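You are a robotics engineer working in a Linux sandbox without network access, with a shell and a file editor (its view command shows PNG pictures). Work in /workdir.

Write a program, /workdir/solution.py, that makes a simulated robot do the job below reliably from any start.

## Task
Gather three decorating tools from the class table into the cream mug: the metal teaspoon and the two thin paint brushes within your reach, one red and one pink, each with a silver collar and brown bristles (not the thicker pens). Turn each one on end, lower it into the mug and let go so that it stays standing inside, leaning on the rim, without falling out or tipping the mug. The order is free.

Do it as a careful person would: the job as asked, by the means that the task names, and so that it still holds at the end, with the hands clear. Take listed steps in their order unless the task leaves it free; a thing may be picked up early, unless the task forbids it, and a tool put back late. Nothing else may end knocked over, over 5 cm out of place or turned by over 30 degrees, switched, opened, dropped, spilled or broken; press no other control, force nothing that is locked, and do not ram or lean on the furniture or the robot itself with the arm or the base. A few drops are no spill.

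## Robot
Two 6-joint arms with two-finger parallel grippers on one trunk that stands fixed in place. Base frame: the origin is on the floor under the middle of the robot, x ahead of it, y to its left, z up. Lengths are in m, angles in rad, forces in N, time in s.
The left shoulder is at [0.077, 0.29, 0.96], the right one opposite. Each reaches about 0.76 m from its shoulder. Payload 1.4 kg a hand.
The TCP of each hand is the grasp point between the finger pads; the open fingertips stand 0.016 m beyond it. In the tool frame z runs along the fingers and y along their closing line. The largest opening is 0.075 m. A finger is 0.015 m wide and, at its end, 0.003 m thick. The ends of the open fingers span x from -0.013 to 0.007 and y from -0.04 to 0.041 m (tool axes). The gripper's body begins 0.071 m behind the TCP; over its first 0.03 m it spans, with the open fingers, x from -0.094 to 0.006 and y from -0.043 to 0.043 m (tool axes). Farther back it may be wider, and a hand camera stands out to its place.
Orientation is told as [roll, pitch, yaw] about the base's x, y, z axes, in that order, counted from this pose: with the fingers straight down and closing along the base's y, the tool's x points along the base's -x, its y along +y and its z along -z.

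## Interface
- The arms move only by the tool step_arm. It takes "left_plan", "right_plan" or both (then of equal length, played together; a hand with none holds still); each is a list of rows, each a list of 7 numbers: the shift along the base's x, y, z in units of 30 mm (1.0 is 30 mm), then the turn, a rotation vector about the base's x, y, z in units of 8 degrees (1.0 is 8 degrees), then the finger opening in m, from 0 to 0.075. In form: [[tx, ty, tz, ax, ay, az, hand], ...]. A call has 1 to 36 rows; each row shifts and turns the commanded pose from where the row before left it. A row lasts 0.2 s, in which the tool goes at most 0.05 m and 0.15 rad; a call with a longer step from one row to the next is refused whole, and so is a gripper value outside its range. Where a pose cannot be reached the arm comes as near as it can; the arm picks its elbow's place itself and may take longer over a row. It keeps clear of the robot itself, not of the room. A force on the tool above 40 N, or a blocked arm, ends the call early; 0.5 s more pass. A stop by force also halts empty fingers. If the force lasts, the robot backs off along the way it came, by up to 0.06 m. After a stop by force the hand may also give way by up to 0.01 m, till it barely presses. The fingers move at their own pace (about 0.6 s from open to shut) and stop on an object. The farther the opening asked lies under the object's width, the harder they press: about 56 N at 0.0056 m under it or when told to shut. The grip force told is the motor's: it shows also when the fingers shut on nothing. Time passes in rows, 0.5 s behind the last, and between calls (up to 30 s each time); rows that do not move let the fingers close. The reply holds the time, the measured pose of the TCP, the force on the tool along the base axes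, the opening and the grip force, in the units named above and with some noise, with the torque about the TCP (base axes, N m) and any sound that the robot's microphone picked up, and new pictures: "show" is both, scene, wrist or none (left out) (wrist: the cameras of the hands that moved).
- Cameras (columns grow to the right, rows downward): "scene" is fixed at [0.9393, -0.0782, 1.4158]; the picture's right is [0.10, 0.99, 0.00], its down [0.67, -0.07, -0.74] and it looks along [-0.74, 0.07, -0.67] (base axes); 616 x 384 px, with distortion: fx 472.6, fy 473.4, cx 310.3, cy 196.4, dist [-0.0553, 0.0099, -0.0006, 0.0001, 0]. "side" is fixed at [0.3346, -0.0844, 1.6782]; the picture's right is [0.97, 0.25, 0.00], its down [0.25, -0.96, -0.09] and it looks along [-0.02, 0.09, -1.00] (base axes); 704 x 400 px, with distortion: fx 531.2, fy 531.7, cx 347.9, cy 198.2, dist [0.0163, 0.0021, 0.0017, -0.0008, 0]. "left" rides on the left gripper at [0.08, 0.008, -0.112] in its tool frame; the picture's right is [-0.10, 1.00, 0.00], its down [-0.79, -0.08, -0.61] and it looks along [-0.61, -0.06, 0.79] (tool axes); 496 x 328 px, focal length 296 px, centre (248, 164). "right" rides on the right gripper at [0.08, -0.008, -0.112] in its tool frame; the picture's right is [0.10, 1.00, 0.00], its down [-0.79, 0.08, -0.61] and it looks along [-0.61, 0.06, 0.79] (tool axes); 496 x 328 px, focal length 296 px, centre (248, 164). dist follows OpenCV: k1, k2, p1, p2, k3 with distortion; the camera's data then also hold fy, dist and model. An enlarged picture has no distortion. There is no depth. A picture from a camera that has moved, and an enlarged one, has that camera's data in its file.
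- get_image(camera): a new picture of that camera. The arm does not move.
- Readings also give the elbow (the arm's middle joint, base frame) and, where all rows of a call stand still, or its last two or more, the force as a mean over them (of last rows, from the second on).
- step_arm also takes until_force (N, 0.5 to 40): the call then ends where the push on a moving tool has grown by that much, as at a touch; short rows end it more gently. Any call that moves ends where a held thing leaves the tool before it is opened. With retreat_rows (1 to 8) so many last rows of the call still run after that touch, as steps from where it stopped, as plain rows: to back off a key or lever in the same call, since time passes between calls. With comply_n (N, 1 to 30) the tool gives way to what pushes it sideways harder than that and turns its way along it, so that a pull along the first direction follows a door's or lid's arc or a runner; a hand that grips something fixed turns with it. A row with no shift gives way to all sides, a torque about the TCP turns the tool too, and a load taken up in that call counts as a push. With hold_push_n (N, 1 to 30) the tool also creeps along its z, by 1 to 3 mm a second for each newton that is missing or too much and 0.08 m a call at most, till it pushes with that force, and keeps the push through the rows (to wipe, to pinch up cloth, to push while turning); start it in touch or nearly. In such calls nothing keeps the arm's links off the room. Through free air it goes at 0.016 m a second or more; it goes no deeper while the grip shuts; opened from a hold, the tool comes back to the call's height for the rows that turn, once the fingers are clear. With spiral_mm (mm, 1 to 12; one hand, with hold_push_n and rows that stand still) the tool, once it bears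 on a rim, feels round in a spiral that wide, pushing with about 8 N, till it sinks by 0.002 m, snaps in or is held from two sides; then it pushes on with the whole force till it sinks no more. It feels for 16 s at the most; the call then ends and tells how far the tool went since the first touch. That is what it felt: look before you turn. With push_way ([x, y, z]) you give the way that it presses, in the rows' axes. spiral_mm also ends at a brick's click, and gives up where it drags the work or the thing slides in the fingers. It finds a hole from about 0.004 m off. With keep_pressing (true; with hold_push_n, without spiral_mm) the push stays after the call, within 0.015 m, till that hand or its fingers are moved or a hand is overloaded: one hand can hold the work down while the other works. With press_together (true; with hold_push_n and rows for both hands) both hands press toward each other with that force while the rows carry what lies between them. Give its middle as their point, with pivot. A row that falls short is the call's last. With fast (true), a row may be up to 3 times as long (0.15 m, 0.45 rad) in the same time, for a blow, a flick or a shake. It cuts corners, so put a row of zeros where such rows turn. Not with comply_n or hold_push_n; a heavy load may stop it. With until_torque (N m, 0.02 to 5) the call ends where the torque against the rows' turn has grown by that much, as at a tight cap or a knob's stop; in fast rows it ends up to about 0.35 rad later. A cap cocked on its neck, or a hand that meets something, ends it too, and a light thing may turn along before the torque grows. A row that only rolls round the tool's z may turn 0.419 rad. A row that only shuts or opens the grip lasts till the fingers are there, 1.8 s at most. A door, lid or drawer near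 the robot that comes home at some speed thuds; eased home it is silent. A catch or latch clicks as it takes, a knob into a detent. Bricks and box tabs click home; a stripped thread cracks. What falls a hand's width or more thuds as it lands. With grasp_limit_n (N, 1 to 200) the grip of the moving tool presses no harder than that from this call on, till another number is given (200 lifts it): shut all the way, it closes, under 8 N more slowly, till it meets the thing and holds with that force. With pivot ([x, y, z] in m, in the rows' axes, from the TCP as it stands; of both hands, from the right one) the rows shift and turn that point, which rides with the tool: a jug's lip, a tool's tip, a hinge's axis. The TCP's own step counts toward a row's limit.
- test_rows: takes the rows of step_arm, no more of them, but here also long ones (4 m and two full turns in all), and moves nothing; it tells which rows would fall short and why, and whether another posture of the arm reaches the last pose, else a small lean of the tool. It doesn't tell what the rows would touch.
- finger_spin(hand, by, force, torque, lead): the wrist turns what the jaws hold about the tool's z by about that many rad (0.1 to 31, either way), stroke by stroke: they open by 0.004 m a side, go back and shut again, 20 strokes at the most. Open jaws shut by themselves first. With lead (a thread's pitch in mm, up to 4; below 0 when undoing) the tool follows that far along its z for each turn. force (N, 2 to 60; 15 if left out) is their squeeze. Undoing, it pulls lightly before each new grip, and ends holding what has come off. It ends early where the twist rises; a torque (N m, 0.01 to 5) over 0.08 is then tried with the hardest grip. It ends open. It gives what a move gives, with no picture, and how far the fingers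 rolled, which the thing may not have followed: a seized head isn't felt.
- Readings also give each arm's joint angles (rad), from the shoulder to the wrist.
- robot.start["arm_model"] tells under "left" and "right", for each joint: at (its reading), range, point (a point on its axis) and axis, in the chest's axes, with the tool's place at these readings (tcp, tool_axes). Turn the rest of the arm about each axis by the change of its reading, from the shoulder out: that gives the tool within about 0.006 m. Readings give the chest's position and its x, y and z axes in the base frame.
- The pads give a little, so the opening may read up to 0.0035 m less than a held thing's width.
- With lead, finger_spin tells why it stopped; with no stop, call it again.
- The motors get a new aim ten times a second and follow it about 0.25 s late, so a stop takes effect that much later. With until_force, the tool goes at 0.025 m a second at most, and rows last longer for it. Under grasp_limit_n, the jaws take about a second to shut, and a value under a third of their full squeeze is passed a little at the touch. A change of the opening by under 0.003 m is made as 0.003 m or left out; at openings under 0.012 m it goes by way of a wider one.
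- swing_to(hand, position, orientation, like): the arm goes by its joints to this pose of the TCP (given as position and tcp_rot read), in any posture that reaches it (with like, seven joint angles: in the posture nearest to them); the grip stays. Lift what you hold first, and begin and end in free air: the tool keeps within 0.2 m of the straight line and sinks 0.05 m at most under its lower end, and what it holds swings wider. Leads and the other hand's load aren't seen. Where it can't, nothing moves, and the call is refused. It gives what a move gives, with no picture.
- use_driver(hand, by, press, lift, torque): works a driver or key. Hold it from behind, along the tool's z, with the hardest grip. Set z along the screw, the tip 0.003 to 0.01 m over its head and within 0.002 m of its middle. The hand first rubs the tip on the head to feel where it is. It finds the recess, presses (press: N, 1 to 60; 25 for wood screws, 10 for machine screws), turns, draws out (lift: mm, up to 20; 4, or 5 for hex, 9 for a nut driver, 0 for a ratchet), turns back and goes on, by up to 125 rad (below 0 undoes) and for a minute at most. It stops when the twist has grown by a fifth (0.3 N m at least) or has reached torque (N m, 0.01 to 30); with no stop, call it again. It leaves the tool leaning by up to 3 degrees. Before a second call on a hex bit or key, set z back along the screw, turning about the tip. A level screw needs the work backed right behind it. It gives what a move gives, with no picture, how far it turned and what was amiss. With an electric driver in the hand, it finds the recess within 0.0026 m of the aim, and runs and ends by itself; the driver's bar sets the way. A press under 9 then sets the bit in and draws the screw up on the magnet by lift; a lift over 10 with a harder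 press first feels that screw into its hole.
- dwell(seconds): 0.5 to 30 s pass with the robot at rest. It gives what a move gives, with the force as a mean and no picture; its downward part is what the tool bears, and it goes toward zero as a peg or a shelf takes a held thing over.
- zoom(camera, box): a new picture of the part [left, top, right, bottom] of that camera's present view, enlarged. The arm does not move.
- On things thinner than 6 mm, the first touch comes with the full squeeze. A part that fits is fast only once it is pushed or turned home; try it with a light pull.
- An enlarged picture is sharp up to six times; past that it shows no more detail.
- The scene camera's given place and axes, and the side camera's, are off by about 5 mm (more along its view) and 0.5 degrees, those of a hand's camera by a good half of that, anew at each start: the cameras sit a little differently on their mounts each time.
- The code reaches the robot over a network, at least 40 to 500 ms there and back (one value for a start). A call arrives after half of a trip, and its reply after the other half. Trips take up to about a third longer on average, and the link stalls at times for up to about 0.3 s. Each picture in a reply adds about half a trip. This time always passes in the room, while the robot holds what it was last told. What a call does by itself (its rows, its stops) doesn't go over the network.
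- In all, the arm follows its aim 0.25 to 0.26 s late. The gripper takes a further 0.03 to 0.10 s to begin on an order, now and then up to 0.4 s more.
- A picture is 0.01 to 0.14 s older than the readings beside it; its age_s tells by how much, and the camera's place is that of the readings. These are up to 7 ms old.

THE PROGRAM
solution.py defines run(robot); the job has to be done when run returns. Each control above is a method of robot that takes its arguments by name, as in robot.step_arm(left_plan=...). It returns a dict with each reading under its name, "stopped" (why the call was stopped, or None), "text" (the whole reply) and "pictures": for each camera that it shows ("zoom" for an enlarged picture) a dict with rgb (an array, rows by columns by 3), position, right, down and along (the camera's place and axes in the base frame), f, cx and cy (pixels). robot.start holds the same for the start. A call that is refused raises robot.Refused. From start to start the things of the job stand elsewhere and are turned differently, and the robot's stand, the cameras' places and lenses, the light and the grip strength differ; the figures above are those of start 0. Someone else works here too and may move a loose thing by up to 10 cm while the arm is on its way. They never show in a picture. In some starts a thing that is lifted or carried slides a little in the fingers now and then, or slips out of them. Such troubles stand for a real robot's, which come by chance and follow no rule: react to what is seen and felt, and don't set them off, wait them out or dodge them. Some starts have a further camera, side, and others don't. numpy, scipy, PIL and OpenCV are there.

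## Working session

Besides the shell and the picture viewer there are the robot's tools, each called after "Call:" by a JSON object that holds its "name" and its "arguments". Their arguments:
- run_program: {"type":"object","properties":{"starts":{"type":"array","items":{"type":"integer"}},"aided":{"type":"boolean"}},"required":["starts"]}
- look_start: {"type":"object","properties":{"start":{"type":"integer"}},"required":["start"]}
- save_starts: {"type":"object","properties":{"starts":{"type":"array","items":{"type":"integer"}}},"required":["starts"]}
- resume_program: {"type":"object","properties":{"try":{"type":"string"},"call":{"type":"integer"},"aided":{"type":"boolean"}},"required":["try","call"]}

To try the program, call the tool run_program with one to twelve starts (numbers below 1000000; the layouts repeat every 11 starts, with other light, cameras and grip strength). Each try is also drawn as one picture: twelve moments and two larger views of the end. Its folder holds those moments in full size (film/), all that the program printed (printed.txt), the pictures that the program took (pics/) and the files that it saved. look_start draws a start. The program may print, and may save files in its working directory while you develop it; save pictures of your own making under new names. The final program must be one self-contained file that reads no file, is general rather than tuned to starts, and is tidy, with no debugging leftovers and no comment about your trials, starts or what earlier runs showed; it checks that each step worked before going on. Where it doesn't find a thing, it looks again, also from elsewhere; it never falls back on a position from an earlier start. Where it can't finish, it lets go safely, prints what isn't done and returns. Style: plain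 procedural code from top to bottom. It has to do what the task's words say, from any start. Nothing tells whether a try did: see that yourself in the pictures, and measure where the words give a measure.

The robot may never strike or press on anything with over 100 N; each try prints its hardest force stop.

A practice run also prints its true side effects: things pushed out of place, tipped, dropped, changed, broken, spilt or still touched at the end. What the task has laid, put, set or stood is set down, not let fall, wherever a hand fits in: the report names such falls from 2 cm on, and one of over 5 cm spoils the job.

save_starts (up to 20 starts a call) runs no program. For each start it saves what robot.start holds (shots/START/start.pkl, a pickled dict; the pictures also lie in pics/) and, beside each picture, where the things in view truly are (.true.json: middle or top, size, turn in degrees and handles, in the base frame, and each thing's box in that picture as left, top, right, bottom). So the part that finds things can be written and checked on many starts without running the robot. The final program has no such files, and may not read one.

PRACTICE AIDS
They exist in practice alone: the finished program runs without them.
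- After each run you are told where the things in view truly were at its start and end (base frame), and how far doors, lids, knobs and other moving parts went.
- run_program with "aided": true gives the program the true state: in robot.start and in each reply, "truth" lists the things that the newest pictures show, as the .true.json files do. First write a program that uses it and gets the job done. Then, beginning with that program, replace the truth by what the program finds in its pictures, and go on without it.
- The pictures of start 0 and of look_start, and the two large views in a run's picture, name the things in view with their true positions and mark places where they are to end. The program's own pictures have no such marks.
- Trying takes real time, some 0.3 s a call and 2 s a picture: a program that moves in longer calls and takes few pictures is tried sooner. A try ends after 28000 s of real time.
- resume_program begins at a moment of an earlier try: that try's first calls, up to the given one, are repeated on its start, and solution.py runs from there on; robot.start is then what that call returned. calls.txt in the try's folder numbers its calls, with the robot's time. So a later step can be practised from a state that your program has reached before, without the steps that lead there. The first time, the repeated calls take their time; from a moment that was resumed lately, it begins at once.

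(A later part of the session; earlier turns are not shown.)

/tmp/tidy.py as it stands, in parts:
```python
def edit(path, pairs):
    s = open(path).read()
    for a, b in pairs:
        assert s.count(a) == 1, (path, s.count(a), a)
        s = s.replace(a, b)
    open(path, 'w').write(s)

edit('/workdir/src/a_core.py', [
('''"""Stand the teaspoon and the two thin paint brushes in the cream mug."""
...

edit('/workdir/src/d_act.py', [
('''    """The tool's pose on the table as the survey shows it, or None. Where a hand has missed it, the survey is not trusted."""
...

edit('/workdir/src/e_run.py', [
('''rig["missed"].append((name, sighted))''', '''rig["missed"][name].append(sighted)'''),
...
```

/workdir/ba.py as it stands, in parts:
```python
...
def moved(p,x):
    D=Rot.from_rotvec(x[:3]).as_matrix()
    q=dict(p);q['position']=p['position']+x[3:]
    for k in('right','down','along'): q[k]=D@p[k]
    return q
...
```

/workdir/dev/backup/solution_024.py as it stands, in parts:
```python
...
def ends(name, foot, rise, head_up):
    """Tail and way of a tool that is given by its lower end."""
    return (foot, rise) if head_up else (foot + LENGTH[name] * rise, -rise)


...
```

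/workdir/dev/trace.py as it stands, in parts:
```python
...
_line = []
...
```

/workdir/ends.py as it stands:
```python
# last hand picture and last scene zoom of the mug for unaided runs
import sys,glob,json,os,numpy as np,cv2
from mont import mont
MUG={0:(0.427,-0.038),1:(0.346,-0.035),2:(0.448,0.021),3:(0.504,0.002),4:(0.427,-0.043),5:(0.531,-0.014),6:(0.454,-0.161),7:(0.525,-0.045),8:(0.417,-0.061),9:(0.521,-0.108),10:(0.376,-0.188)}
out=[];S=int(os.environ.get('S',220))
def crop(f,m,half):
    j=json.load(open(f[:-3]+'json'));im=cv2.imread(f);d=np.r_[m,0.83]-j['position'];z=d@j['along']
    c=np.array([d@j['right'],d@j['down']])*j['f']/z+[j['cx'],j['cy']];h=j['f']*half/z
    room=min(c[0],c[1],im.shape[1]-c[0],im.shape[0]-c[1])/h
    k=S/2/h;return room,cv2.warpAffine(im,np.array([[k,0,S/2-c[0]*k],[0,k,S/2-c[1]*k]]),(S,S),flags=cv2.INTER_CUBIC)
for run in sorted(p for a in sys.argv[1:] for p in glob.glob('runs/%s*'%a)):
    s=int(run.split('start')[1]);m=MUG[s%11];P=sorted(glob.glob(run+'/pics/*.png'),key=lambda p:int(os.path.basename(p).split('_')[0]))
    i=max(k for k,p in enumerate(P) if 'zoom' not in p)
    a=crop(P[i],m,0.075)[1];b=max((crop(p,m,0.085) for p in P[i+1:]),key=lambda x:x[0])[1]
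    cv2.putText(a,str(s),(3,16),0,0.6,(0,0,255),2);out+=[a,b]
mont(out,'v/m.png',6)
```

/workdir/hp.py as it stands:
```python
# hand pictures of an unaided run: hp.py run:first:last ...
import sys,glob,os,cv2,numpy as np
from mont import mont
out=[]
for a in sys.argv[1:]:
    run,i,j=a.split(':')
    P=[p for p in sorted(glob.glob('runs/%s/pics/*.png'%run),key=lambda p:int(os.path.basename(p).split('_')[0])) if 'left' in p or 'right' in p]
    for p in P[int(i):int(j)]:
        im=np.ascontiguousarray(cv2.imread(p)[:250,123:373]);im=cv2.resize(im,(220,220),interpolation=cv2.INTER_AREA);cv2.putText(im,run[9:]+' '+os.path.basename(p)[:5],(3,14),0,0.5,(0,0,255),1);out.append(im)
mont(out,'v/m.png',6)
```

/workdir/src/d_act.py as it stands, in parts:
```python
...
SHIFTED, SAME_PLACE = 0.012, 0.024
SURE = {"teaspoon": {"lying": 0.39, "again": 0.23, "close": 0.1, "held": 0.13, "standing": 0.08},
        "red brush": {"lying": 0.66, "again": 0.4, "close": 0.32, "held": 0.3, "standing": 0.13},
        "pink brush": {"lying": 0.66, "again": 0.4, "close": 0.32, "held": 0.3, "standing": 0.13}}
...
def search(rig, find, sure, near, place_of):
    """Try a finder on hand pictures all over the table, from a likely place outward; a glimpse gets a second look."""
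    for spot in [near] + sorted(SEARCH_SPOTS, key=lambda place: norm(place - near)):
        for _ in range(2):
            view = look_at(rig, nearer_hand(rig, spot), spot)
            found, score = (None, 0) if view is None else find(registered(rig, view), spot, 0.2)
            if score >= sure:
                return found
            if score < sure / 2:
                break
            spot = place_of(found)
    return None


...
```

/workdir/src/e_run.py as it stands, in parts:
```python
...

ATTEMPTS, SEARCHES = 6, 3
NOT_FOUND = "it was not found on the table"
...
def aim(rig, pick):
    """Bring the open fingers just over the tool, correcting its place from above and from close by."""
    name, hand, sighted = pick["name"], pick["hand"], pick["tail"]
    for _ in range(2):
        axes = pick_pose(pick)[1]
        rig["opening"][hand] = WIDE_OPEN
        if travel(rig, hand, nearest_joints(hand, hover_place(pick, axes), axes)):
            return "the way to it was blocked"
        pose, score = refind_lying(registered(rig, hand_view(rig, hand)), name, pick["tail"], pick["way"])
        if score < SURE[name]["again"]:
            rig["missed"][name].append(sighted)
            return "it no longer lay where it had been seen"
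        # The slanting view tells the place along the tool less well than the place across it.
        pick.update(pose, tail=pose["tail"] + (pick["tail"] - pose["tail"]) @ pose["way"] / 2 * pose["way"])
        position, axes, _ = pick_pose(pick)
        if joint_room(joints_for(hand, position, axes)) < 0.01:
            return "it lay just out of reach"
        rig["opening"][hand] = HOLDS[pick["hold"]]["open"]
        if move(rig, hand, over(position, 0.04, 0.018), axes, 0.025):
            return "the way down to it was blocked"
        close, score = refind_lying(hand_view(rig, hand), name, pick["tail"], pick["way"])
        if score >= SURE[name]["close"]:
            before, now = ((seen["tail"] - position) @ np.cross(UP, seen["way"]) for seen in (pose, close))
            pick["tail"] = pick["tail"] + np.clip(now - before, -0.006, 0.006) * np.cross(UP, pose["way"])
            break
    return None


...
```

View /workdir/v/m.png

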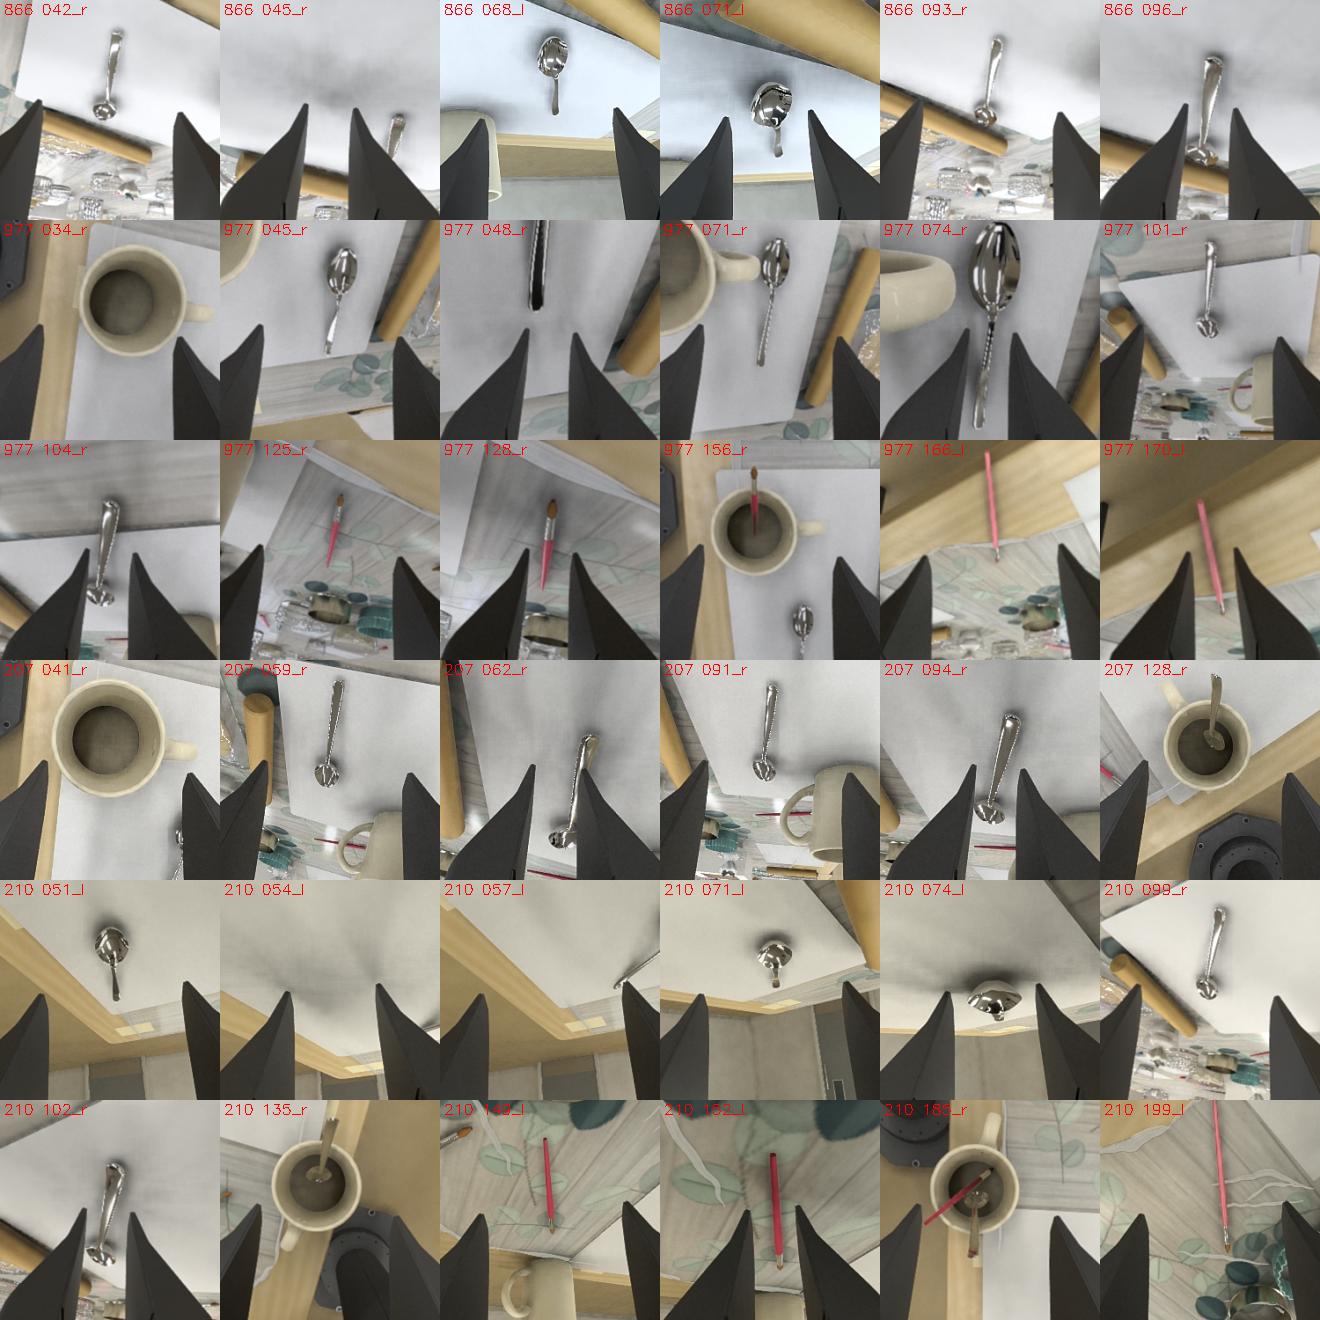

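```bash
cd /workdir && cat > /tmp/e4.py <<'EOF'
exec(open('/tmp/tidy.py').read().split("edit('/workdir")[0])
edit('/workdir/src/d_act.py', [('"again": 0.23, "close": 0.1,','"again": 0.23, "close": 0.3,')])
edit('/workdir/src/e_run.py', [
('''    """Bring the open fingers just over the tool, correcting its place from above and from close by."""
    name, hand, sighted = pick["name"], pick["hand"], pick["tail"]
    for _ in range(2):
''','''    """Bring the open fingers just over the tool, correcting its place from above and from close by.

    If the close look leaves doubt, the hand goes up again to see whether the tool has been moved.
    """
    name, hand, sighted = pick["name"], pick["hand"], pick["tail"]
    for sure in (SURE[name]["close"], SURE[name]["close"] / 2):
'''),
('''        if score >= SURE[name]["close"]:
''','''        if score >= sure:
'''),
('ATTEMPTS, SEARCHES = 6, 3','ATTEMPTS, SEARCHES = 9, 3'),
])
EOF
python3 /tmp/e4.py && cat >> dev/trace.py <<'E'
_step = step
def step(rig, hand, rows, **options):
    r = _step(rig, hand, rows, **options)
    if r: _line.append('STOP(%s)' % str(r)[:40])
    return r
E
python3 build.py dev/trace.py
```

```text
1568 lines
```

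Call:
{"name": "run_program", "arguments": {"starts": [66,67,68,69,70,71,72,73,74,75,76,78], "aided": true}}

```text
start 66: the program ran to its end; ended at 277 s after 144 calls; force stops 0; side effects: none; picture: runs/027_start66/film.png
truly, at the start (base frame, m): paint brush middle [0.29, 0.136, 0.733], turned 59.0 degrees; desk mug top [0.428, -0.025, 0.739], turned 20.0 degrees; paint brush middle [0.397, 0.128, 0.733], turned 47.0 degrees; teaspoon middle [0.532, -0.138, 0.739], turned 7.0 degrees; mug middle [0.445, -0.019, 0.779], turned 20.0 degrees; dusting pouch middle [0.335, 0.353, 0.78], turned 125.0 degrees; fluted pastry cutter middle [0.391, 0.312, 0.748], turned 45.0 degrees; large round pastry cutter middle [0.469, 0.266, 0.745], turned 45.0 degrees; cornflour pot middle [0.335, 0.353, 0.749], turned 45.0 degrees; white paper sheet middle [0.142, 0.323, 0.73], its own corners [[0.17, 0.166, 0.73], [0.3, 0.304, 0.73], [0.115, 0.48, 0.73], [-0.015, 0.342, 0.73]], 100% lying open; work mat middle [0.537, -0.066, 0.731], turned 45.0 degrees; dusting pouch middle [0.617, 0.152, 0.774], turned 85.0 degrees; buttercream tub lid middle [0.467, 0.424, 0.772], turned 145.0 degrees; glass ramekin middle [0.557, 0.303, 0.749], turned 45.0 degrees; plain cupcake middle [0.257, 0.462, 0.763], turned -68.0 degrees; cornflour pot middle [0.617, 0.152, 0.749], turned 45.0 degrees
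truly, at the end (base frame, m): paint brush middle [0.421, -0.009, 0.804], turned 79.0 degrees; desk mug top [0.428, -0.024, 0.739], turned 21.0 degrees; paint brush middle [0.431, -0.011, 0.795], turned -152.0 degrees; teaspoon middle [0.445, -0.036, 0.802], turned 156.0 degrees; cupcake box lid middle [0.266, 0.518, 0.793], turned to -0.0 degrees (shut 0.0, open 125.0); plain cupcake middle [0.259, 0.574, 0.763], turned -145.0 degrees; plain cupcake middle [0.202, 0.519, 0.763], turned 138.0 degrees; cupcake box middle [0.258, 0.518, 0.765], turned 44.0 degrees; plain cupcake middle [0.314, 0.517, 0.763], turned 9.0 degrees; plain cupcake middle [0.257, 0.462, 0.763], turned -68.0 degrees; large mint fondant bag middle [0.011, 0.677, 0.74], turned 135.0 degrees; dusting pouch middle [0.335, 0.353, 0.78], turned 125.0 degrees; wooden rolling pin middle [0.001, 0.473, 0.743], turned 49.0 degrees; gel pen middle [0.463, 0.605, 0.735], turned 37.0 degrees
truly, parts that move: cupcake box lid turns from 0 (shut) to 125 (open) degrees: -0 at the start, -0 to -0 on the way, -0 at the end
.
teas r handle t31 r1 h0.48 n0.35 o6.8 m1 held0.41 d12 o6.8 m0 held0.37 d6 o6.8 m0 m1 L7 T2:0.20
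red  l tail t24 r3 h0.76 n0.67 o3.1 m0 held0.94 d8 o3.1 m0 held0.87 d2 o3.1 m0 m1 L15 T2:0.21 R2:0.50
The teaspoon and both brushes stand in the mug.
pink l collar t24 r-4 h0.93 n0.81 o3.7 m0 held0.86 d6 o3.7 m1 held0.85 d5 o3.7 m0 m1 L20 T2:0.28 R2:0.49 P2:0.56
cpu 75.3

start 67: the program ran to its end; ended at 350 s after 170 calls; force stops 0; side effects: none; picture: runs/027_start67/film.png
truly, at the start (base frame, m): paint brush middle [0.306, 0.213, 0.733], turned 7.0 degrees; desk mug top [0.346, -0.035, 0.738], turned 122.0 degrees; paint brush middle [0.409, 0.127, 0.733], turned -107.0 degrees; teaspoon middle [0.517, -0.127, 0.739], turned 119.0 degrees; dusting pouch middle [0.335, 0.353, 0.78], turned 125.0 degrees; fluted pastry cutter middle [0.391, 0.312, 0.748], turned 45.0 degrees; large round pastry cutter middle [0.469, 0.266, 0.745], turned 45.0 degrees; mug middle [0.335, -0.018, 0.778], turned 122.0 degrees; cornflour pot middle [0.335, 0.353, 0.749], turned 45.0 degrees; buttercream tub lid middle [0.467, 0.424, 0.772], turned 145.0 degrees; glass ramekin middle [0.557, 0.303, 0.749], turned 45.0 degrees; buttercream tub middle [0.467, 0.424, 0.751], turned 145.0 degrees; dusting pouch middle [0.617, 0.152, 0.774], turned 85.0 degrees; crumpled cling film middle [0.557, 0.403, 0.74], turned 65.0 degrees; plain cupcake middle [0.257, 0.462, 0.763], turned -68.0 degrees; cornflour pot middle [0.617, 0.152, 0.749], turned 45.0 degrees
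truly, at the end (base frame, m): paint brush middle [0.354, -0.043, 0.803], turned -21.0 degrees; desk mug top [0.346, -0.034, 0.738], turned 122.0 degrees; paint brush middle [0.336, -0.035, 0.793], turned 19.0 degrees; teaspoon middle [0.331, -0.01, 0.803], turned 151.0 degrees; cupcake box lid middle [0.266, 0.518, 0.793], turned to -0.0 degrees (shut 0.0, open 125.0); plain cupcake middle [0.259, 0.574, 0.763], turned -145.0 degrees; plain cupcake middle [0.202, 0.519, 0.763], turned 138.0 degrees; cupcake box middle [0.258, 0.518, 0.765], turned 44.0 degrees; plain cupcake middle [0.314, 0.517, 0.763], turned 9.0 degrees; plain cupcake middle [0.257, 0.462, 0.763], turned -68.0 degrees; large mint fondant bag middle [0.011, 0.677, 0.74], turned 135.0 degrees; wooden rolling pin middle [0.001, 0.473, 0.743], turned 49.0 degrees; dusting pouch middle [0.335, 0.353, 0.78], turned 125.0 degrees
truly, parts that move: cupcake box lid turns from 0 (shut) to 125 (open) degrees: -0 at the start, -0 to -0 on the way, -0 at the end
.
teas r bowl t31 r0 h0.80 n0.66 o27.3 m1 held0.28 d3 o27.3 m0 held0.28 d3 o27.3 m0 m3 L5 T2:0.19
The red brush: it no longer lay where it had been seen.
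red  l tail t31 r0 h0.71 n0.09 h0.09
red  l tail t24 r-6 h0.72 n0.71 o2.8 m1 held0.77 d1 o2.8 m2 held0.74 d3 o2.8 m1 m1 L10 T2:0.19 R2:0.62
The teaspoon and both brushes stand in the mug.
pink l collar t-10 r0 h0.77 n0.49 o4.1 m1 held0.47 d8 o4.1 m1 held0.53 d5 o4.1 m2 m1 L11 T2:0.21 R2:0.52 P2:0.39
cpu 81.5

start 68: the program ran to its end; ended at 328 s after 190 calls; force stops 0; side effects: none; picture: runs/027_start68/film.png
truly, at the start (base frame, m): paint brush middle [0.64, 0.139, 0.733], turned 89.0 degrees; desk mug top [0.448, 0.021, 0.739], turned -45.0 degrees; paint brush middle [0.535, 0.17, 0.733], turned -156.0 degrees; teaspoon middle [0.346, -0.149, 0.739], turned -173.0 degrees; work mat middle [0.429, -0.113, 0.731], turned -45.0 degrees; mug middle [0.461, 0.009, 0.779], turned -45.0 degrees; wooden rolling pin middle [0.517, -0.205, 0.743], turned 35.0 degrees; yellow fondant bag middle [0.55, -0.294, 0.74], turned -43.0 degrees; dusting pouch middle [0.647, -0.192, 0.774], turned -5.0 degrees; cornflour pot middle [0.647, -0.192, 0.749], turned -45.0 degrees; plain cupcake box lid middle [0.375, -0.577, 0.862], turned to 143.2 degrees (shut 0.0, open 125.0)
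truly, at the end (base frame, m): paint brush middle [0.461, 0.033, 0.805], turned 44.0 degrees; desk mug top [0.447, 0.023, 0.739], turned -41.0 degrees; paint brush middle [0.448, 0.031, 0.795], turned 66.0 degrees; teaspoon middle [0.447, 0.046, 0.803], turned -77.0 degrees; plain cupcake box lid middle [0.375, -0.577, 0.862], turned to 143.2 degrees (shut 0.0, open 125.0); plain cupcake middle [0.346, -0.689, 0.763], turned -45.0 degrees; plain cupcake middle [0.348, -0.768, 0.763], turned 109.0 degrees; plain cupcake box middle [0.387, -0.728, 0.765], turned 2.0 degrees; plain cupcake middle [0.425, -0.687, 0.763], turned 32.0 degrees
truly, parts that move: plain cupcake box lid turns from 0 (shut) to 125 (open) degrees: 143.2 at the start, 143.2 to 143.2 on the way, 143.2 at the end; cupcake box lid turns from 0 (shut) to 125 (open) degrees: -0 at the start, -0 to -0 on the way, -0 at the end
.
teas r handle t-10 r0 h0.64 n0.21 h0.62 n0.24 o7.0 m3 held0.15 d23 o7.0 m1 held0.11 d12 o7.0 m1 m0 L3 T2:0.17
red  l collar t24 r-4 h0.81 n0.83 o4.0 m0 held0.93 d11 o3.7 m0 held0.75 d2 o3.7 m0 m0 L18 T2:0.18 R2:0.57
The teaspoon and both brushes stand in the mug.
pink l collar t24 r16 h0.84 n0.86 o3.7 m1 held0.82 d10 o3.7 m1 held0.89 d2 o3.7 m1 m2 L12 T2:0.14 R2:0.46 P2:0.36
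cpu 93.0

start 69: the program ran to its end; ended at 308 s after 173 calls; force stops 0; side effects: none; picture: runs/027_start69/film.png
truly, at the start (base frame, m): paint brush middle [0.515, 0.319, 0.733], turned 16.0 degrees; desk mug top [0.504, 0.002, 0.739], turned -91.0 degrees; paint brush middle [0.522, 0.15, 0.733], turned -166.0 degrees; teaspoon middle [0.581, -0.177, 0.739], turned -172.0 degrees; mug middle [0.504, -0.016, 0.779], turned -91.0 degrees; work mat middle [0.583, -0.076, 0.731], turned 0.0 degrees; white paper sheet middle [0.579, 0.478, 0.73], its own corners [[0.487, 0.348, 0.73], [0.677, 0.353, 0.73], [0.671, 0.608, 0.73], [0.481, 0.603, 0.73]], 100% lying open; wooden rolling pin middle [0.585, 0.684, 0.743], turned 4.0 degrees; mobile phone middle [0.556, 0.762, 0.734], turned 4.0 degrees; wooden rolling pin middle [0.71, -0.079, 0.743], turned 80.0 degrees
truly, at the end (base frame, m): paint brush middle [0.49, -0.001, 0.803], turned 40.0 degrees; desk mug top [0.505, 0.002, 0.739], turned -90.0 degrees; paint brush middle [0.498, -0.003, 0.794], turned -140.0 degrees; teaspoon middle [0.515, -0.02, 0.805], turned -75.0 degrees
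truly, parts that move: cupcake box lid turns from 0 (shut) to 125 (open) degrees: -0 at the start, -0 to -0 on the way, -0 at the end; plain cupcake box lid turns from 0 (shut) to 125 (open) degrees: 143.2 at the start, 143.2 to 143.2 on the way, 143.2 at the end
.
teas r bowl t31 r0 h0.30 n0.44 o27.2 m0 held0.43 d4 o27.2 m1 held0.45 d0 o27.2 m0 m1 L3 T2:0.35
The red brush: it no longer lay where it had been seen.
red  l collar t31 r0 h0.83 n0.08 h0.00
red  l collar t31 r0 h0.84 n0.83 o4.5 m0 held0.86 d2 o4.5 m1 held0.86 d2 o4.5 m1 m1 L10 T2:0.09 R2:0.53
The teaspoon and both brushes stand in the mug.
pink l tail t24 r0 h0.73 n0.71 o2.9 m0 held0.79 d4 o2.9 m1 held0.91 d1 o2.9 m1 m1 L11 T2:0.16 R2:0.21 P2:0.27
cpu 81.4

start 70: the program ran to its end; ended at 350 s after 173 calls; force stops 0; side effects: none; picture: runs/027_start70/film.png
truly, at the start (base frame, m): paint brush middle [0.298, 0.215, 0.733], turned 13.0 degrees; desk mug top [0.427, -0.043, 0.739], turned 70.0 degrees; paint brush middle [0.372, 0.072, 0.733], turned 51.0 degrees; teaspoon middle [0.523, -0.142, 0.739], turned -66.0 degrees; mug middle [0.433, -0.026, 0.779], turned 70.0 degrees; fluted pastry cutter middle [0.391, 0.312, 0.748], turned 45.0 degrees; dusting pouch middle [0.335, 0.353, 0.78], turned 125.0 degrees; large round pastry cutter middle [0.469, 0.266, 0.745], turned 45.0 degrees; cornflour pot middle [0.335, 0.353, 0.749], turned 45.0 degrees; glass ramekin middle [0.557, 0.303, 0.749], turned 45.0 degrees; dusting pouch middle [0.617, 0.152, 0.774], turned 85.0 degrees; buttercream tub lid middle [0.467, 0.424, 0.772], turned 145.0 degrees; work mat middle [0.537, -0.066, 0.731], turned 45.0 degrees; cornflour pot middle [0.617, 0.152, 0.749], turned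 45.0 degrees; white paper sheet middle [0.142, 0.323, 0.73], its own corners [[0.17, 0.166, 0.73], [0.3, 0.304, 0.73], [0.115, 0.48, 0.73], [-0.015, 0.342, 0.73]], 100% lying open; buttercream tub middle [0.467, 0.424, 0.751], turned 145.0 degrees
truly, at the end (base frame, m): paint brush middle [0.416, -0.049, 0.803], turned -161.0 degrees; desk mug top [0.428, -0.042, 0.739], turned 70.0 degrees; paint brush middle [0.434, -0.037, 0.795], turned 26.0 degrees; teaspoon middle [0.453, -0.063, 0.806], turned -54.0 degrees; cupcake box lid middle [0.266, 0.518, 0.793], turned to -0.0 degrees (shut 0.0, open 125.0); plain cupcake middle [0.259, 0.574, 0.763], turned -145.0 degrees; plain cupcake middle [0.202, 0.519, 0.763], turned 138.0 degrees; cupcake box middle [0.258, 0.518, 0.765], turned 44.0 degrees; large mint fondant bag middle [0.011, 0.677, 0.74], turned 135.0 degrees; wooden rolling pin middle [0.001, 0.473, 0.743], turned 49.0 degrees; dusting pouch middle [0.335, 0.353, 0.78], turned 125.0 degrees; gel pen middle [0.463, 0.605, 0.735], turned 37.0 degrees
truly, parts that move: cupcake box lid turns from 0 (shut) to 125 (open) degrees: -0 at the start, -0 to -0 on the way, -0 at the end
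.
teas r bowl t24 r-6 h0.44 n0.49 o27.1 m5 held0.17 d9 o27.1 m1 held0.11 d6 o27.1 m0 m2 L7 T2:0.25 .
red  l collar t24 r-4 h0.88 n0.87 o4.0 m1 held0.92 d7 o3.8 m1 held0.95 d2 o3.8 m0 m2 L16 T2:0.15 R2:0.54
The teaspoon and both brushes stand in the mug.
pink l collar t-10 r0 h0.90 n0.54 o4.4 m4 held0.84 d5 o4.4 m1 held0.84 d3 o4.4 m3 m1 L17 T2:0.15 R2:0.49 P2:0.42
cpu 96.9

start 71: the program ran to its end; ended at 316 s after 192 calls; force stops 0; side effects: none; picture: runs/027_start71/film.png
truly, at the start (base frame, m): paint brush middle [0.339, 0.177, 0.733], turned 56.0 degrees; desk mug top [0.531, -0.014, 0.739], turned -118.0 degrees; paint brush middle [0.475, 0.175, 0.733], turned -70.0 degrees; teaspoon middle [0.646, -0.147, 0.739], turned -175.0 degrees; dusting pouch middle [0.406, 0.353, 0.78], turned 125.0 degrees; fluted pastry cutter middle [0.462, 0.312, 0.748], turned 45.0 degrees; cornflour pot middle [0.406, 0.353, 0.749], turned 45.0 degrees; large round pastry cutter middle [0.54, 0.266, 0.745], turned 45.0 degrees; white paper sheet middle [0.213, 0.323, 0.73], its own corners [[0.24, 0.166, 0.73], [0.371, 0.304, 0.73], [0.186, 0.48, 0.73], [0.055, 0.342, 0.73]], 100% lying open; mug middle [0.523, -0.029, 0.779], turned -118.0 degrees; buttercream tub lid middle [0.538, 0.424, 0.772], turned 145.0 degrees; glass ramekin middle [0.628, 0.303, 0.749], turned 45.0 degrees; buttercream tub middle [0.538, 0.424, 0.751], turned 145.0 degrees; cupcake box lid middle [0.337, 0.518, 0.793], turned to -0.0 degrees (shut 0.0, open 125.0); dusting pouch middle [0.687, 0.152, 0.774], turned 85.0 degrees; plain cupcake middle [0.385, 0.517, 0.763], turned 9.0 degrees
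truly, at the end (base frame, m): paint brush middle [0.527, -0.028, 0.803], turned -80.0 degrees; desk mug top [0.531, -0.014, 0.739], turned -118.0 degrees; paint brush middle [0.53, -0.001, 0.794], turned -37.0 degrees; teaspoon middle [0.515, 0.006, 0.805], turned 167.0 degrees; cupcake box lid middle [0.337, 0.518, 0.793], turned to -0.0 degrees (shut 0.0, open 125.0); plain cupcake middle [0.33, 0.574, 0.763], turned -145.0 degrees; cupcake box middle [0.329, 0.518, 0.765], turned 44.0 degrees; plain cupcake middle [0.385, 0.517, 0.763], turned 9.0 degrees; wooden rolling pin middle [0.072, 0.473, 0.743], turned 49.0 degrees; mobile phone middle [-0.005, 0.508, 0.734], turned 49.0 degrees
truly, parts that move: cupcake box lid turns from 0 (shut) to 125 (open) degrees: -0 at the start, -0 to -0 on the way, -0 at the end
.
teas r bowl t31 r0 h0.61 n0.50 o27.3 m1 held0.42 d4 o27.3 m1 held0.38 d4 o27.3 m1 m0 L4 T2:0.14
The red brush: it no longer lay where it had been seen.
red  l tail t31 r0 h0.72 n0.07 h0.09
red  l tail t31 r0 h0.63 n0.09 h0.56 n0.09 o2.9 m1 held0.86 d13 o2.9 m0 held0.81 d1 o2.9 m1 m5 L9 T2:0.12 R2:0.50
The teaspoon and both brushes stand in the mug.
pink l collar t-10 r0 h0.80 n0.52 o4.2 m1 held0.74 d11 o4.2 m0 held0.75 d1 o4.2 m0 m3 L18 T2:0.29 R2:0.51 P2:0.59
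cpu 77.8

start 72: the program ran to its end; ended at 287 s after 188 calls; force stops 0; side effects: none; picture: runs/027_start72/film.png
truly, at the start (base frame, m): paint brush middle [0.47, 0.178, 0.733], turned 14.0 degrees; paint brush middle [0.527, 0.034, 0.733], turned 40.0 degrees; teaspoon middle [0.454, -0.271, 0.739], turned 164.0 degrees; mug middle [0.439, -0.151, 0.779], turned 146.0 degrees; work mat middle [0.483, -0.176, 0.731], turned 0.0 degrees; wooden rolling pin middle [0.485, 0.584, 0.743], turned 4.0 degrees; white paper sheet middle [0.479, 0.378, 0.73], its own corners [[0.387, 0.248, 0.73], [0.577, 0.253, 0.73], [0.571, 0.508, 0.73], [0.381, 0.503, 0.73]], 100% lying open; mobile phone middle [0.456, 0.662, 0.734], turned 4.0 degrees; wooden rolling pin middle [0.61, -0.179, 0.743], turned 80.0 degrees; plain cupcake middle [0.66, 0.474, 0.763], turned 93.0 degrees; plain cupcake middle [0.658, 0.395, 0.763], turned -113.0 degrees; mobile phone middle [0.449, 0.802, 0.734], turned -1.0 degrees; cupcake box lid middle [0.704, 0.429, 0.793], turned to -0.0 degrees (shut 0.0, open 125.0); yellow fondant bag middle [0.697, -0.219, 0.74], turned 2.0 degrees; cupcake box middle [0.699, 0.434, 0.765], turned -1.0 degrees; dusting pouch middle [0.637, 0.263, 0.78], turned 80.0 degrees
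truly, at the end (base frame, m): paint brush middle [0.439, -0.151, 0.803], turned -52.0 degrees; paint brush middle [0.462, -0.158, 0.794], turned 176.0 degrees; teaspoon middle [0.467, -0.14, 0.802], turned -124.0 degrees
truly, parts that move: cupcake box lid turns from 0 (shut) to 125 (open) degrees: -0 at the start, -0 to -0 on the way, -0 at the end; plain cupcake box lid turns from 0 (shut) to 125 (open) degrees: 143.2 at the start, 143.2 to 143.2 on the way, 143.2 at the end
.
teas r handle t-10 r4 h0.66 n0.31 o6.8 m3 held0.35 d6 o6.8 m1 held0.19 d2 o6.8 m1 m1 L11 T2:0.23
The red brush: it no longer lay where it had been seen.
red  r tail t24 r-3 h0.74 n0.09 h0.00
red  r tail t31 r0 h0.69 n0.69 o3.2 m0 held0.83 d5 o3.2 m1 held0.74 d1 o3.2 m1 m4 L16 T2:0.17 R2:0.58
The teaspoon and both brushes stand in the mug.
pink r tail t24 r6 h0.73 n0.72 o2.5 m1 held0.75 d7 o2.9 m0 held0.76 d1 o2.9 m1 m1 L16 T2:0.13 R2:0.44 P2:0.43
cpu 85.6

start 73: the program ran to its end; ended at 382 s after 190 calls; force stops 0; side effects: none; picture: runs/027_start73/film.png
truly, at the start (base frame, m): paint brush middle [0.556, 0.253, 0.733], turned 173.0 degrees; desk mug top [0.525, -0.045, 0.739], turned -106.0 degrees; paint brush middle [0.531, 0.138, 0.733], turned 44.0 degrees; teaspoon middle [0.564, -0.322, 0.738], turned -79.0 degrees; mug middle [0.52, -0.062, 0.779], turned -106.0 degrees; wooden rolling pin middle [0.585, 0.634, 0.743], turned 4.0 degrees; white paper sheet middle [0.579, 0.428, 0.73], its own corners [[0.487, 0.298, 0.73], [0.677, 0.303, 0.73], [0.671, 0.558, 0.73], [0.481, 0.553, 0.73]], 100% lying open; mobile phone middle [0.556, 0.712, 0.734], turned 4.0 degrees; work mat middle [0.583, -0.126, 0.731], turned 0.0 degrees; mobile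 phone middle [0.549, 0.852, 0.734], turned -1.0 degrees
truly, at the end (base frame, m): paint brush middle [0.503, -0.026, 0.815], turned 147.0 degrees; desk mug top [0.525, -0.045, 0.739], turned -106.0 degrees; paint brush middle [0.53, -0.037, 0.794], turned -140.0 degrees; teaspoon middle [0.545, -0.054, 0.803], turned 156.0 degrees
truly, parts that move: cupcake box lid turns from 0 (shut) to 125 (open) degrees: -0 at the start, -0 to -0 on the way, -0 at the end; plain cupcake box lid turns from 0 (shut) to 125 (open) degrees: 143.2 at the start, 143.2 to 143.2 on the way, 143.2 at the end
.
teas r handle t31 r0 h0.43 n0.48 o7.2 m1 held0.18 d7 o7.2 m1 held0.13 d19 o7.2 m1 m3 L9 T2:0.23
The red brush: it no longer lay where it had been seen.
red  l tail t24 r0 h0.74 n0.09 h0.00
red  l tail t24 r-6 h0.71 n0.76 o2.9 m1 held0.98 d8 o2.9 m1 held0.94 d2 o2.9 m1 m0 L7 T2:0.24 R2:0.49
The teaspoon and both brushes stand in the mug.
pink l collar t31 r0 h0.80 n0.77 o4.0 m0 held0.66 d4 o4.0 m0 held0.67 d2 o4.0 m0 m0 L10 T2:0.17 R2:0.37 P2:0.63
cpu 85.6

start 74: the program ran to its end; ended at 309 s after 188 calls; force stops 0; side effects: none; picture: runs/027_start74/film.png
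truly, at the start (base frame, m): paint brush middle [0.262, 0.193, 0.733], turned 60.0 degrees; desk mug top [0.417, -0.061, 0.739], turned 134.0 degrees; paint brush middle [0.37, 0.17, 0.733], turned -177.0 degrees; teaspoon middle [0.575, -0.1, 0.739], turned 65.0 degrees; dusting pouch middle [0.335, 0.353, 0.78], turned 125.0 degrees; fluted pastry cutter middle [0.391, 0.312, 0.748], turned 45.0 degrees; cornflour pot middle [0.335, 0.353, 0.749], turned 45.0 degrees; large round pastry cutter middle [0.469, 0.266, 0.745], turned 45.0 degrees; mug middle [0.405, -0.048, 0.779], turned 134.0 degrees; buttercream tub lid middle [0.467, 0.424, 0.772], turned 145.0 degrees; white paper sheet middle [0.142, 0.323, 0.73], its own corners [[0.17, 0.166, 0.73], [0.3, 0.304, 0.73], [0.115, 0.48, 0.73], [-0.015, 0.342, 0.73]], 100% lying open; plain cupcake middle [0.257, 0.462, 0.763], turned -68.0 degrees; buttercream tub middle [0.467, 0.424, 0.751], turned 145.0 degrees; glass ramekin middle [0.557, 0.303, 0.749], turned 45.0 degrees; cupcake box lid middle [0.266, 0.518, 0.793], turned to -0.0 degrees (shut 0.0, open 125.0); plain cupcake middle [0.314, 0.517, 0.763], turned 9.0 degrees
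truly, at the end (base frame, m): paint brush middle [0.426, -0.073, 0.803], turned -76.0 degrees; desk mug top [0.418, -0.061, 0.739], turned 134.0 degrees; paint brush middle [0.426, -0.053, 0.795], turned 177.0 degrees; teaspoon middle [0.435, -0.079, 0.804], turned 116.0 degrees; cupcake box lid middle [0.266, 0.518, 0.793], turned to -0.0 degrees (shut 0.0, open 125.0); plain cupcake middle [0.259, 0.574, 0.763], turned -145.0 degrees; plain cupcake middle [0.202, 0.519, 0.763], turned 138.0 degrees; cupcake box middle [0.258, 0.518, 0.765], turned 44.0 degrees; plain cupcake middle [0.314, 0.517, 0.763], turned 9.0 degrees; plain cupcake middle [0.257, 0.462, 0.763], turned -68.0 degrees; large mint fondant bag middle [0.011, 0.677, 0.74], turned 135.0 degrees; dusting pouch middle [0.336, 0.353, 0.78], turned 126.0 degrees; wooden rolling pin middle [0.001, 0.473, 0.743], turned 49.0 degrees; gel pen middle [0.463, 0.605, 0.735], turned 37.0 degrees; bottle photo prop middle [0.306, 0.82, 0.732], turned 41.0 degrees
truly, parts that move: cupcake box lid turns from 0 (shut) to 125 (open) degrees: -0 at the start, -0 to -0 on the way, -0 at the end
.
The teaspoon: it no longer lay where it had been seen.
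teas r handle t31 r0 h0.48 n0.08 h0.00
teas r handle t31 r0 h0.50 n0.41 o6.7 m1 held0.23 d9 o6.7 m0 held0.27 d4 o6.7 m0 m1 L10 T2:0.15
red  l tail t-10 r0 h0.92 n0.50 o2.7 m0 held0.86 d8 o2.7 m0 held0.79 d1 o2.7 m0 m0 L19 T2:0.12 R2:0.77
The teaspoon and both brushes stand in the mug.
pink l collar t-10 r8 h0.78 n0.49 o3.8 m0 held0.78 d10 o3.8 m0 held0.66 d5 o3.8 m0 m0 L13 T2:0.14 R2:0.58 P2:0.39
cpu 105.7

start 75: the program ran to its end; ended at 301 s after 200 calls; force stops 0; side effects: none; picture: runs/027_start75/film.png
truly, at the start (base frame, m): paint brush middle [0.492, 0.172, 0.733], turned -28.0 degrees; desk mug top [0.521, -0.108, 0.739], turned 3.0 degrees; paint brush middle [0.585, 0.023, 0.733], turned -161.0 degrees; teaspoon middle [0.627, -0.235, 0.739], turned 88.0 degrees; mug middle [0.539, -0.107, 0.779], turned 3.0 degrees; work mat middle [0.583, -0.176, 0.731], turned 0.0 degrees; white paper sheet middle [0.579, 0.378, 0.73], its own corners [[0.487, 0.248, 0.73], [0.677, 0.253, 0.73], [0.671, 0.508, 0.73], [0.481, 0.503, 0.73]], 100% lying open; wooden rolling pin middle [0.585, 0.584, 0.743], turned 4.0 degrees; mobile phone middle [0.556, 0.662, 0.734], turned 4.0 degrees
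truly, at the end (base frame, m): paint brush middle [0.525, -0.092, 0.803], turned -120.0 degrees; desk mug top [0.523, -0.106, 0.739], turned 3.0 degrees; paint brush middle [0.532, -0.107, 0.795], turned -31.0 degrees; teaspoon middle [0.527, -0.131, 0.805], turned -98.0 degrees
truly, parts that move: cupcake box lid turns from 0 (shut) to 125 (open) degrees: -0 at the start, -0 to -0 on the way, -0 at the end; plain cupcake box lid turns from 0 (shut) to 125 (open) degrees: 143.2 at the start, 143.2 to 143.2 on the way, 143.2 at the end
.
The teaspoon: it had to be laid down nearer first.
teas r neck t10 r14 h0.44 n0.56 o5.0
teas r bowl t31 r0 h0.43 n0.33 o26.8 m2 held0.19 d9 o26.8 m0 held0.23 d4 o26.8 m1 m4 L2 T2:0.17
red  r collar t24 r4 h0.80 n0.83 o4.0 m0 held0.95 d8 o3.8 m1 held0.92 d1 o3.8 m1 m0 L12 T2:0.18 R2:0.63
The teaspoon and both brushes stand in the mug.
pink l tail t24 r0 h0.73 n0.73 o2.8 m1 held0.98 d7 o2.8 m0 held0.85 d1 o2.8 m1 m1 L22 T2:0.14 R2:0.46 P2:0.49
cpu 81.6

start 76: the program ran to its end; ended at 294 s after 169 calls; force stops 0; side effects: none; picture: runs/027_start76/film.png
truly, at the start (base frame, m): paint brush middle [0.412, 0.157, 0.733], turned 178.0 degrees; desk mug top [0.376, -0.188, 0.739], turned 118.0 degrees; paint brush middle [0.424, -0.008, 0.733], turned 32.0 degrees; teaspoon middle [0.485, -0.291, 0.739], turned 84.0 degrees; mug middle [0.368, -0.172, 0.779], turned 118.0 degrees; work mat middle [0.433, -0.226, 0.731], turned 0.0 degrees; white paper sheet middle [0.429, 0.328, 0.73], its own corners [[0.337, 0.198, 0.73], [0.527, 0.203, 0.73], [0.521, 0.458, 0.73], [0.331, 0.453, 0.73]], 100% lying open; wooden rolling pin middle [0.435, 0.534, 0.743], turned 4.0 degrees; wooden rolling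 pin middle [0.56, -0.229, 0.743], turned 80.0 degrees; mobile phone middle [0.406, 0.612, 0.734], turned 4.0 degrees; yellow fondant bag middle [0.647, -0.269, 0.74], turned 2.0 degrees; dusting pouch middle [0.644, -0.128, 0.774], turned 40.0 degrees; cornflour pot middle [0.644, -0.128, 0.749], turned 0.0 degrees; plain cupcake middle [0.61, 0.424, 0.763], turned 93.0 degrees; plain cupcake middle [0.608, 0.345, 0.763], turned -113.0 degrees; cupcake box lid middle [0.654, 0.379, 0.793], turned to -0.0 degrees (shut 0.0, open 125.0)
truly, at the end (base frame, m): paint brush middle [0.385, -0.199, 0.803], turned 159.0 degrees; desk mug top [0.375, -0.188, 0.739], turned 118.0 degrees; paint brush middle [0.37, -0.182, 0.794], turned -47.0 degrees; teaspoon middle [0.376, -0.164, 0.803], turned -91.0 degrees
truly, parts that move: cupcake box lid turns from 0 (shut) to 125 (open) degrees: -0 at the start, -0 to -0 on the way, -0 at the end; plain cupcake box lid turns from 0 (shut) to 125 (open) degrees: 143.2 at the start, 143.2 to 143.2 on the way, 143.2 at the end
.
The teaspoon: it no longer lay where it had been seen.
teas r handle t31 r0 h0.63 n0.13 h0.03
teas r handle t31 r0 h0.38 n0.38 o6.8 m1 held0.37 d6 o6.8 m0 held0.29 d4 o6.8 m0 m1 L11 T2:0.17
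red  r tail t24 r6 h0.80 n0.70 o2.7 m2 held0.94 d3 o2.7 m0 held0.95 d2 o2.7 m1 m0 L10 T2:0.15 R2:0.55
The teaspoon and both brushes stand in the mug.
pink l tail t-10 r-3 h0.92 n0.42 o2.3 m1 held0.70 d11 o2.7 m1 held0.72 d1 o2.7 m1 m1 L21 T2:0.13 R2:0.37 P2:0.44
cpu 90.4

start 78: the program ran to its end; ended at 307 s after 144 calls; force stops 0; side effects: none; picture: runs/027_start78/film.png
truly, at the start (base frame, m): paint brush middle [0.306, 0.213, 0.733], turned 7.0 degrees; desk mug top [0.346, -0.035, 0.738], turned 122.0 degrees; paint brush middle [0.409, 0.127, 0.733], turned -107.0 degrees; teaspoon middle [0.517, -0.127, 0.739], turned 119.0 degrees; mug middle [0.335, -0.018, 0.778], turned 122.0 degrees; dusting pouch middle [0.335, 0.353, 0.78], turned 125.0 degrees; fluted pastry cutter middle [0.391, 0.312, 0.748], turned 45.0 degrees; cornflour pot middle [0.335, 0.353, 0.749], turned 45.0 degrees; large round pastry cutter middle [0.469, 0.266, 0.745], turned 45.0 degrees; white paper sheet middle [0.142, 0.323, 0.73], its own corners [[0.17, 0.166, 0.73], [0.3, 0.304, 0.73], [0.115, 0.48, 0.73], [-0.015, 0.342, 0.73]], 100% lying open; work mat middle [0.537, -0.066, 0.731], turned 45.0 degrees; plain cupcake middle [0.257, 0.462, 0.763], turned -68.0 degrees; buttercream tub lid middle [0.467, 0.424, 0.772], turned 145.0 degrees; glass ramekin middle [0.557, 0.303, 0.749], turned 45.0 degrees; dusting pouch middle [0.617, 0.152, 0.774], turned 85.0 degrees; buttercream tub middle [0.467, 0.424, 0.751], turned 145.0 degrees
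truly, at the end (base frame, m): paint brush middle [0.357, -0.037, 0.803], turned -36.0 degrees; desk mug top [0.346, -0.035, 0.738], turned 122.0 degrees; paint brush middle [0.336, -0.033, 0.793], turned -12.0 degrees; teaspoon middle [0.349, -0.009, 0.803], turned 83.0 degrees; cupcake box lid middle [0.266, 0.518, 0.793], turned to -0.0 degrees (shut 0.0, open 125.0); plain cupcake middle [0.259, 0.574, 0.763], turned -145.0 degrees; plain cupcake middle [0.202, 0.519, 0.763], turned 138.0 degrees; cupcake box middle [0.258, 0.518, 0.765], turned 44.0 degrees; plain cupcake middle [0.314, 0.517, 0.763], turned 9.0 degrees; plain cupcake middle [0.257, 0.462, 0.763], turned -68.0 degrees; large mint fondant bag middle [0.011, 0.677, 0.74], turned 135.0 degrees; wooden rolling pin middle [0.001, 0.473, 0.743], turned 49.0 degrees; dusting pouch middle [0.335, 0.353, 0.78], turned 125.0 degrees
truly, parts that move: cupcake box lid turns from 0 (shut) to 125 (open) degrees: -0 at the start, -0 to -0 on the way, -0 at the end
.
teas r bowl t31 r0 h0.70 n0.73 o27.4 m1 held0.37 d6 o27.4 m0 held0.26 d8 o27.4 m0 m3 L4 T2:0.26
red  l tail t-10 r0 h0.89 n0.50 o2.9 m0 held0.74 d8 o2.9 m0 held0.69 d1 o2.9 m0 m3 L17 T2:0.16 R2:0.56
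The teaspoon and both brushes stand in the mug.
pink l collar t-10 r0 h0.84 n0.51 o4.1 m0 held0.81 d6 o4.1 m0 held0.57 d2 o4.1 m1 m2 L18 T2:0.16 R2:0.53 P2:0.47
cpu 73.5
```

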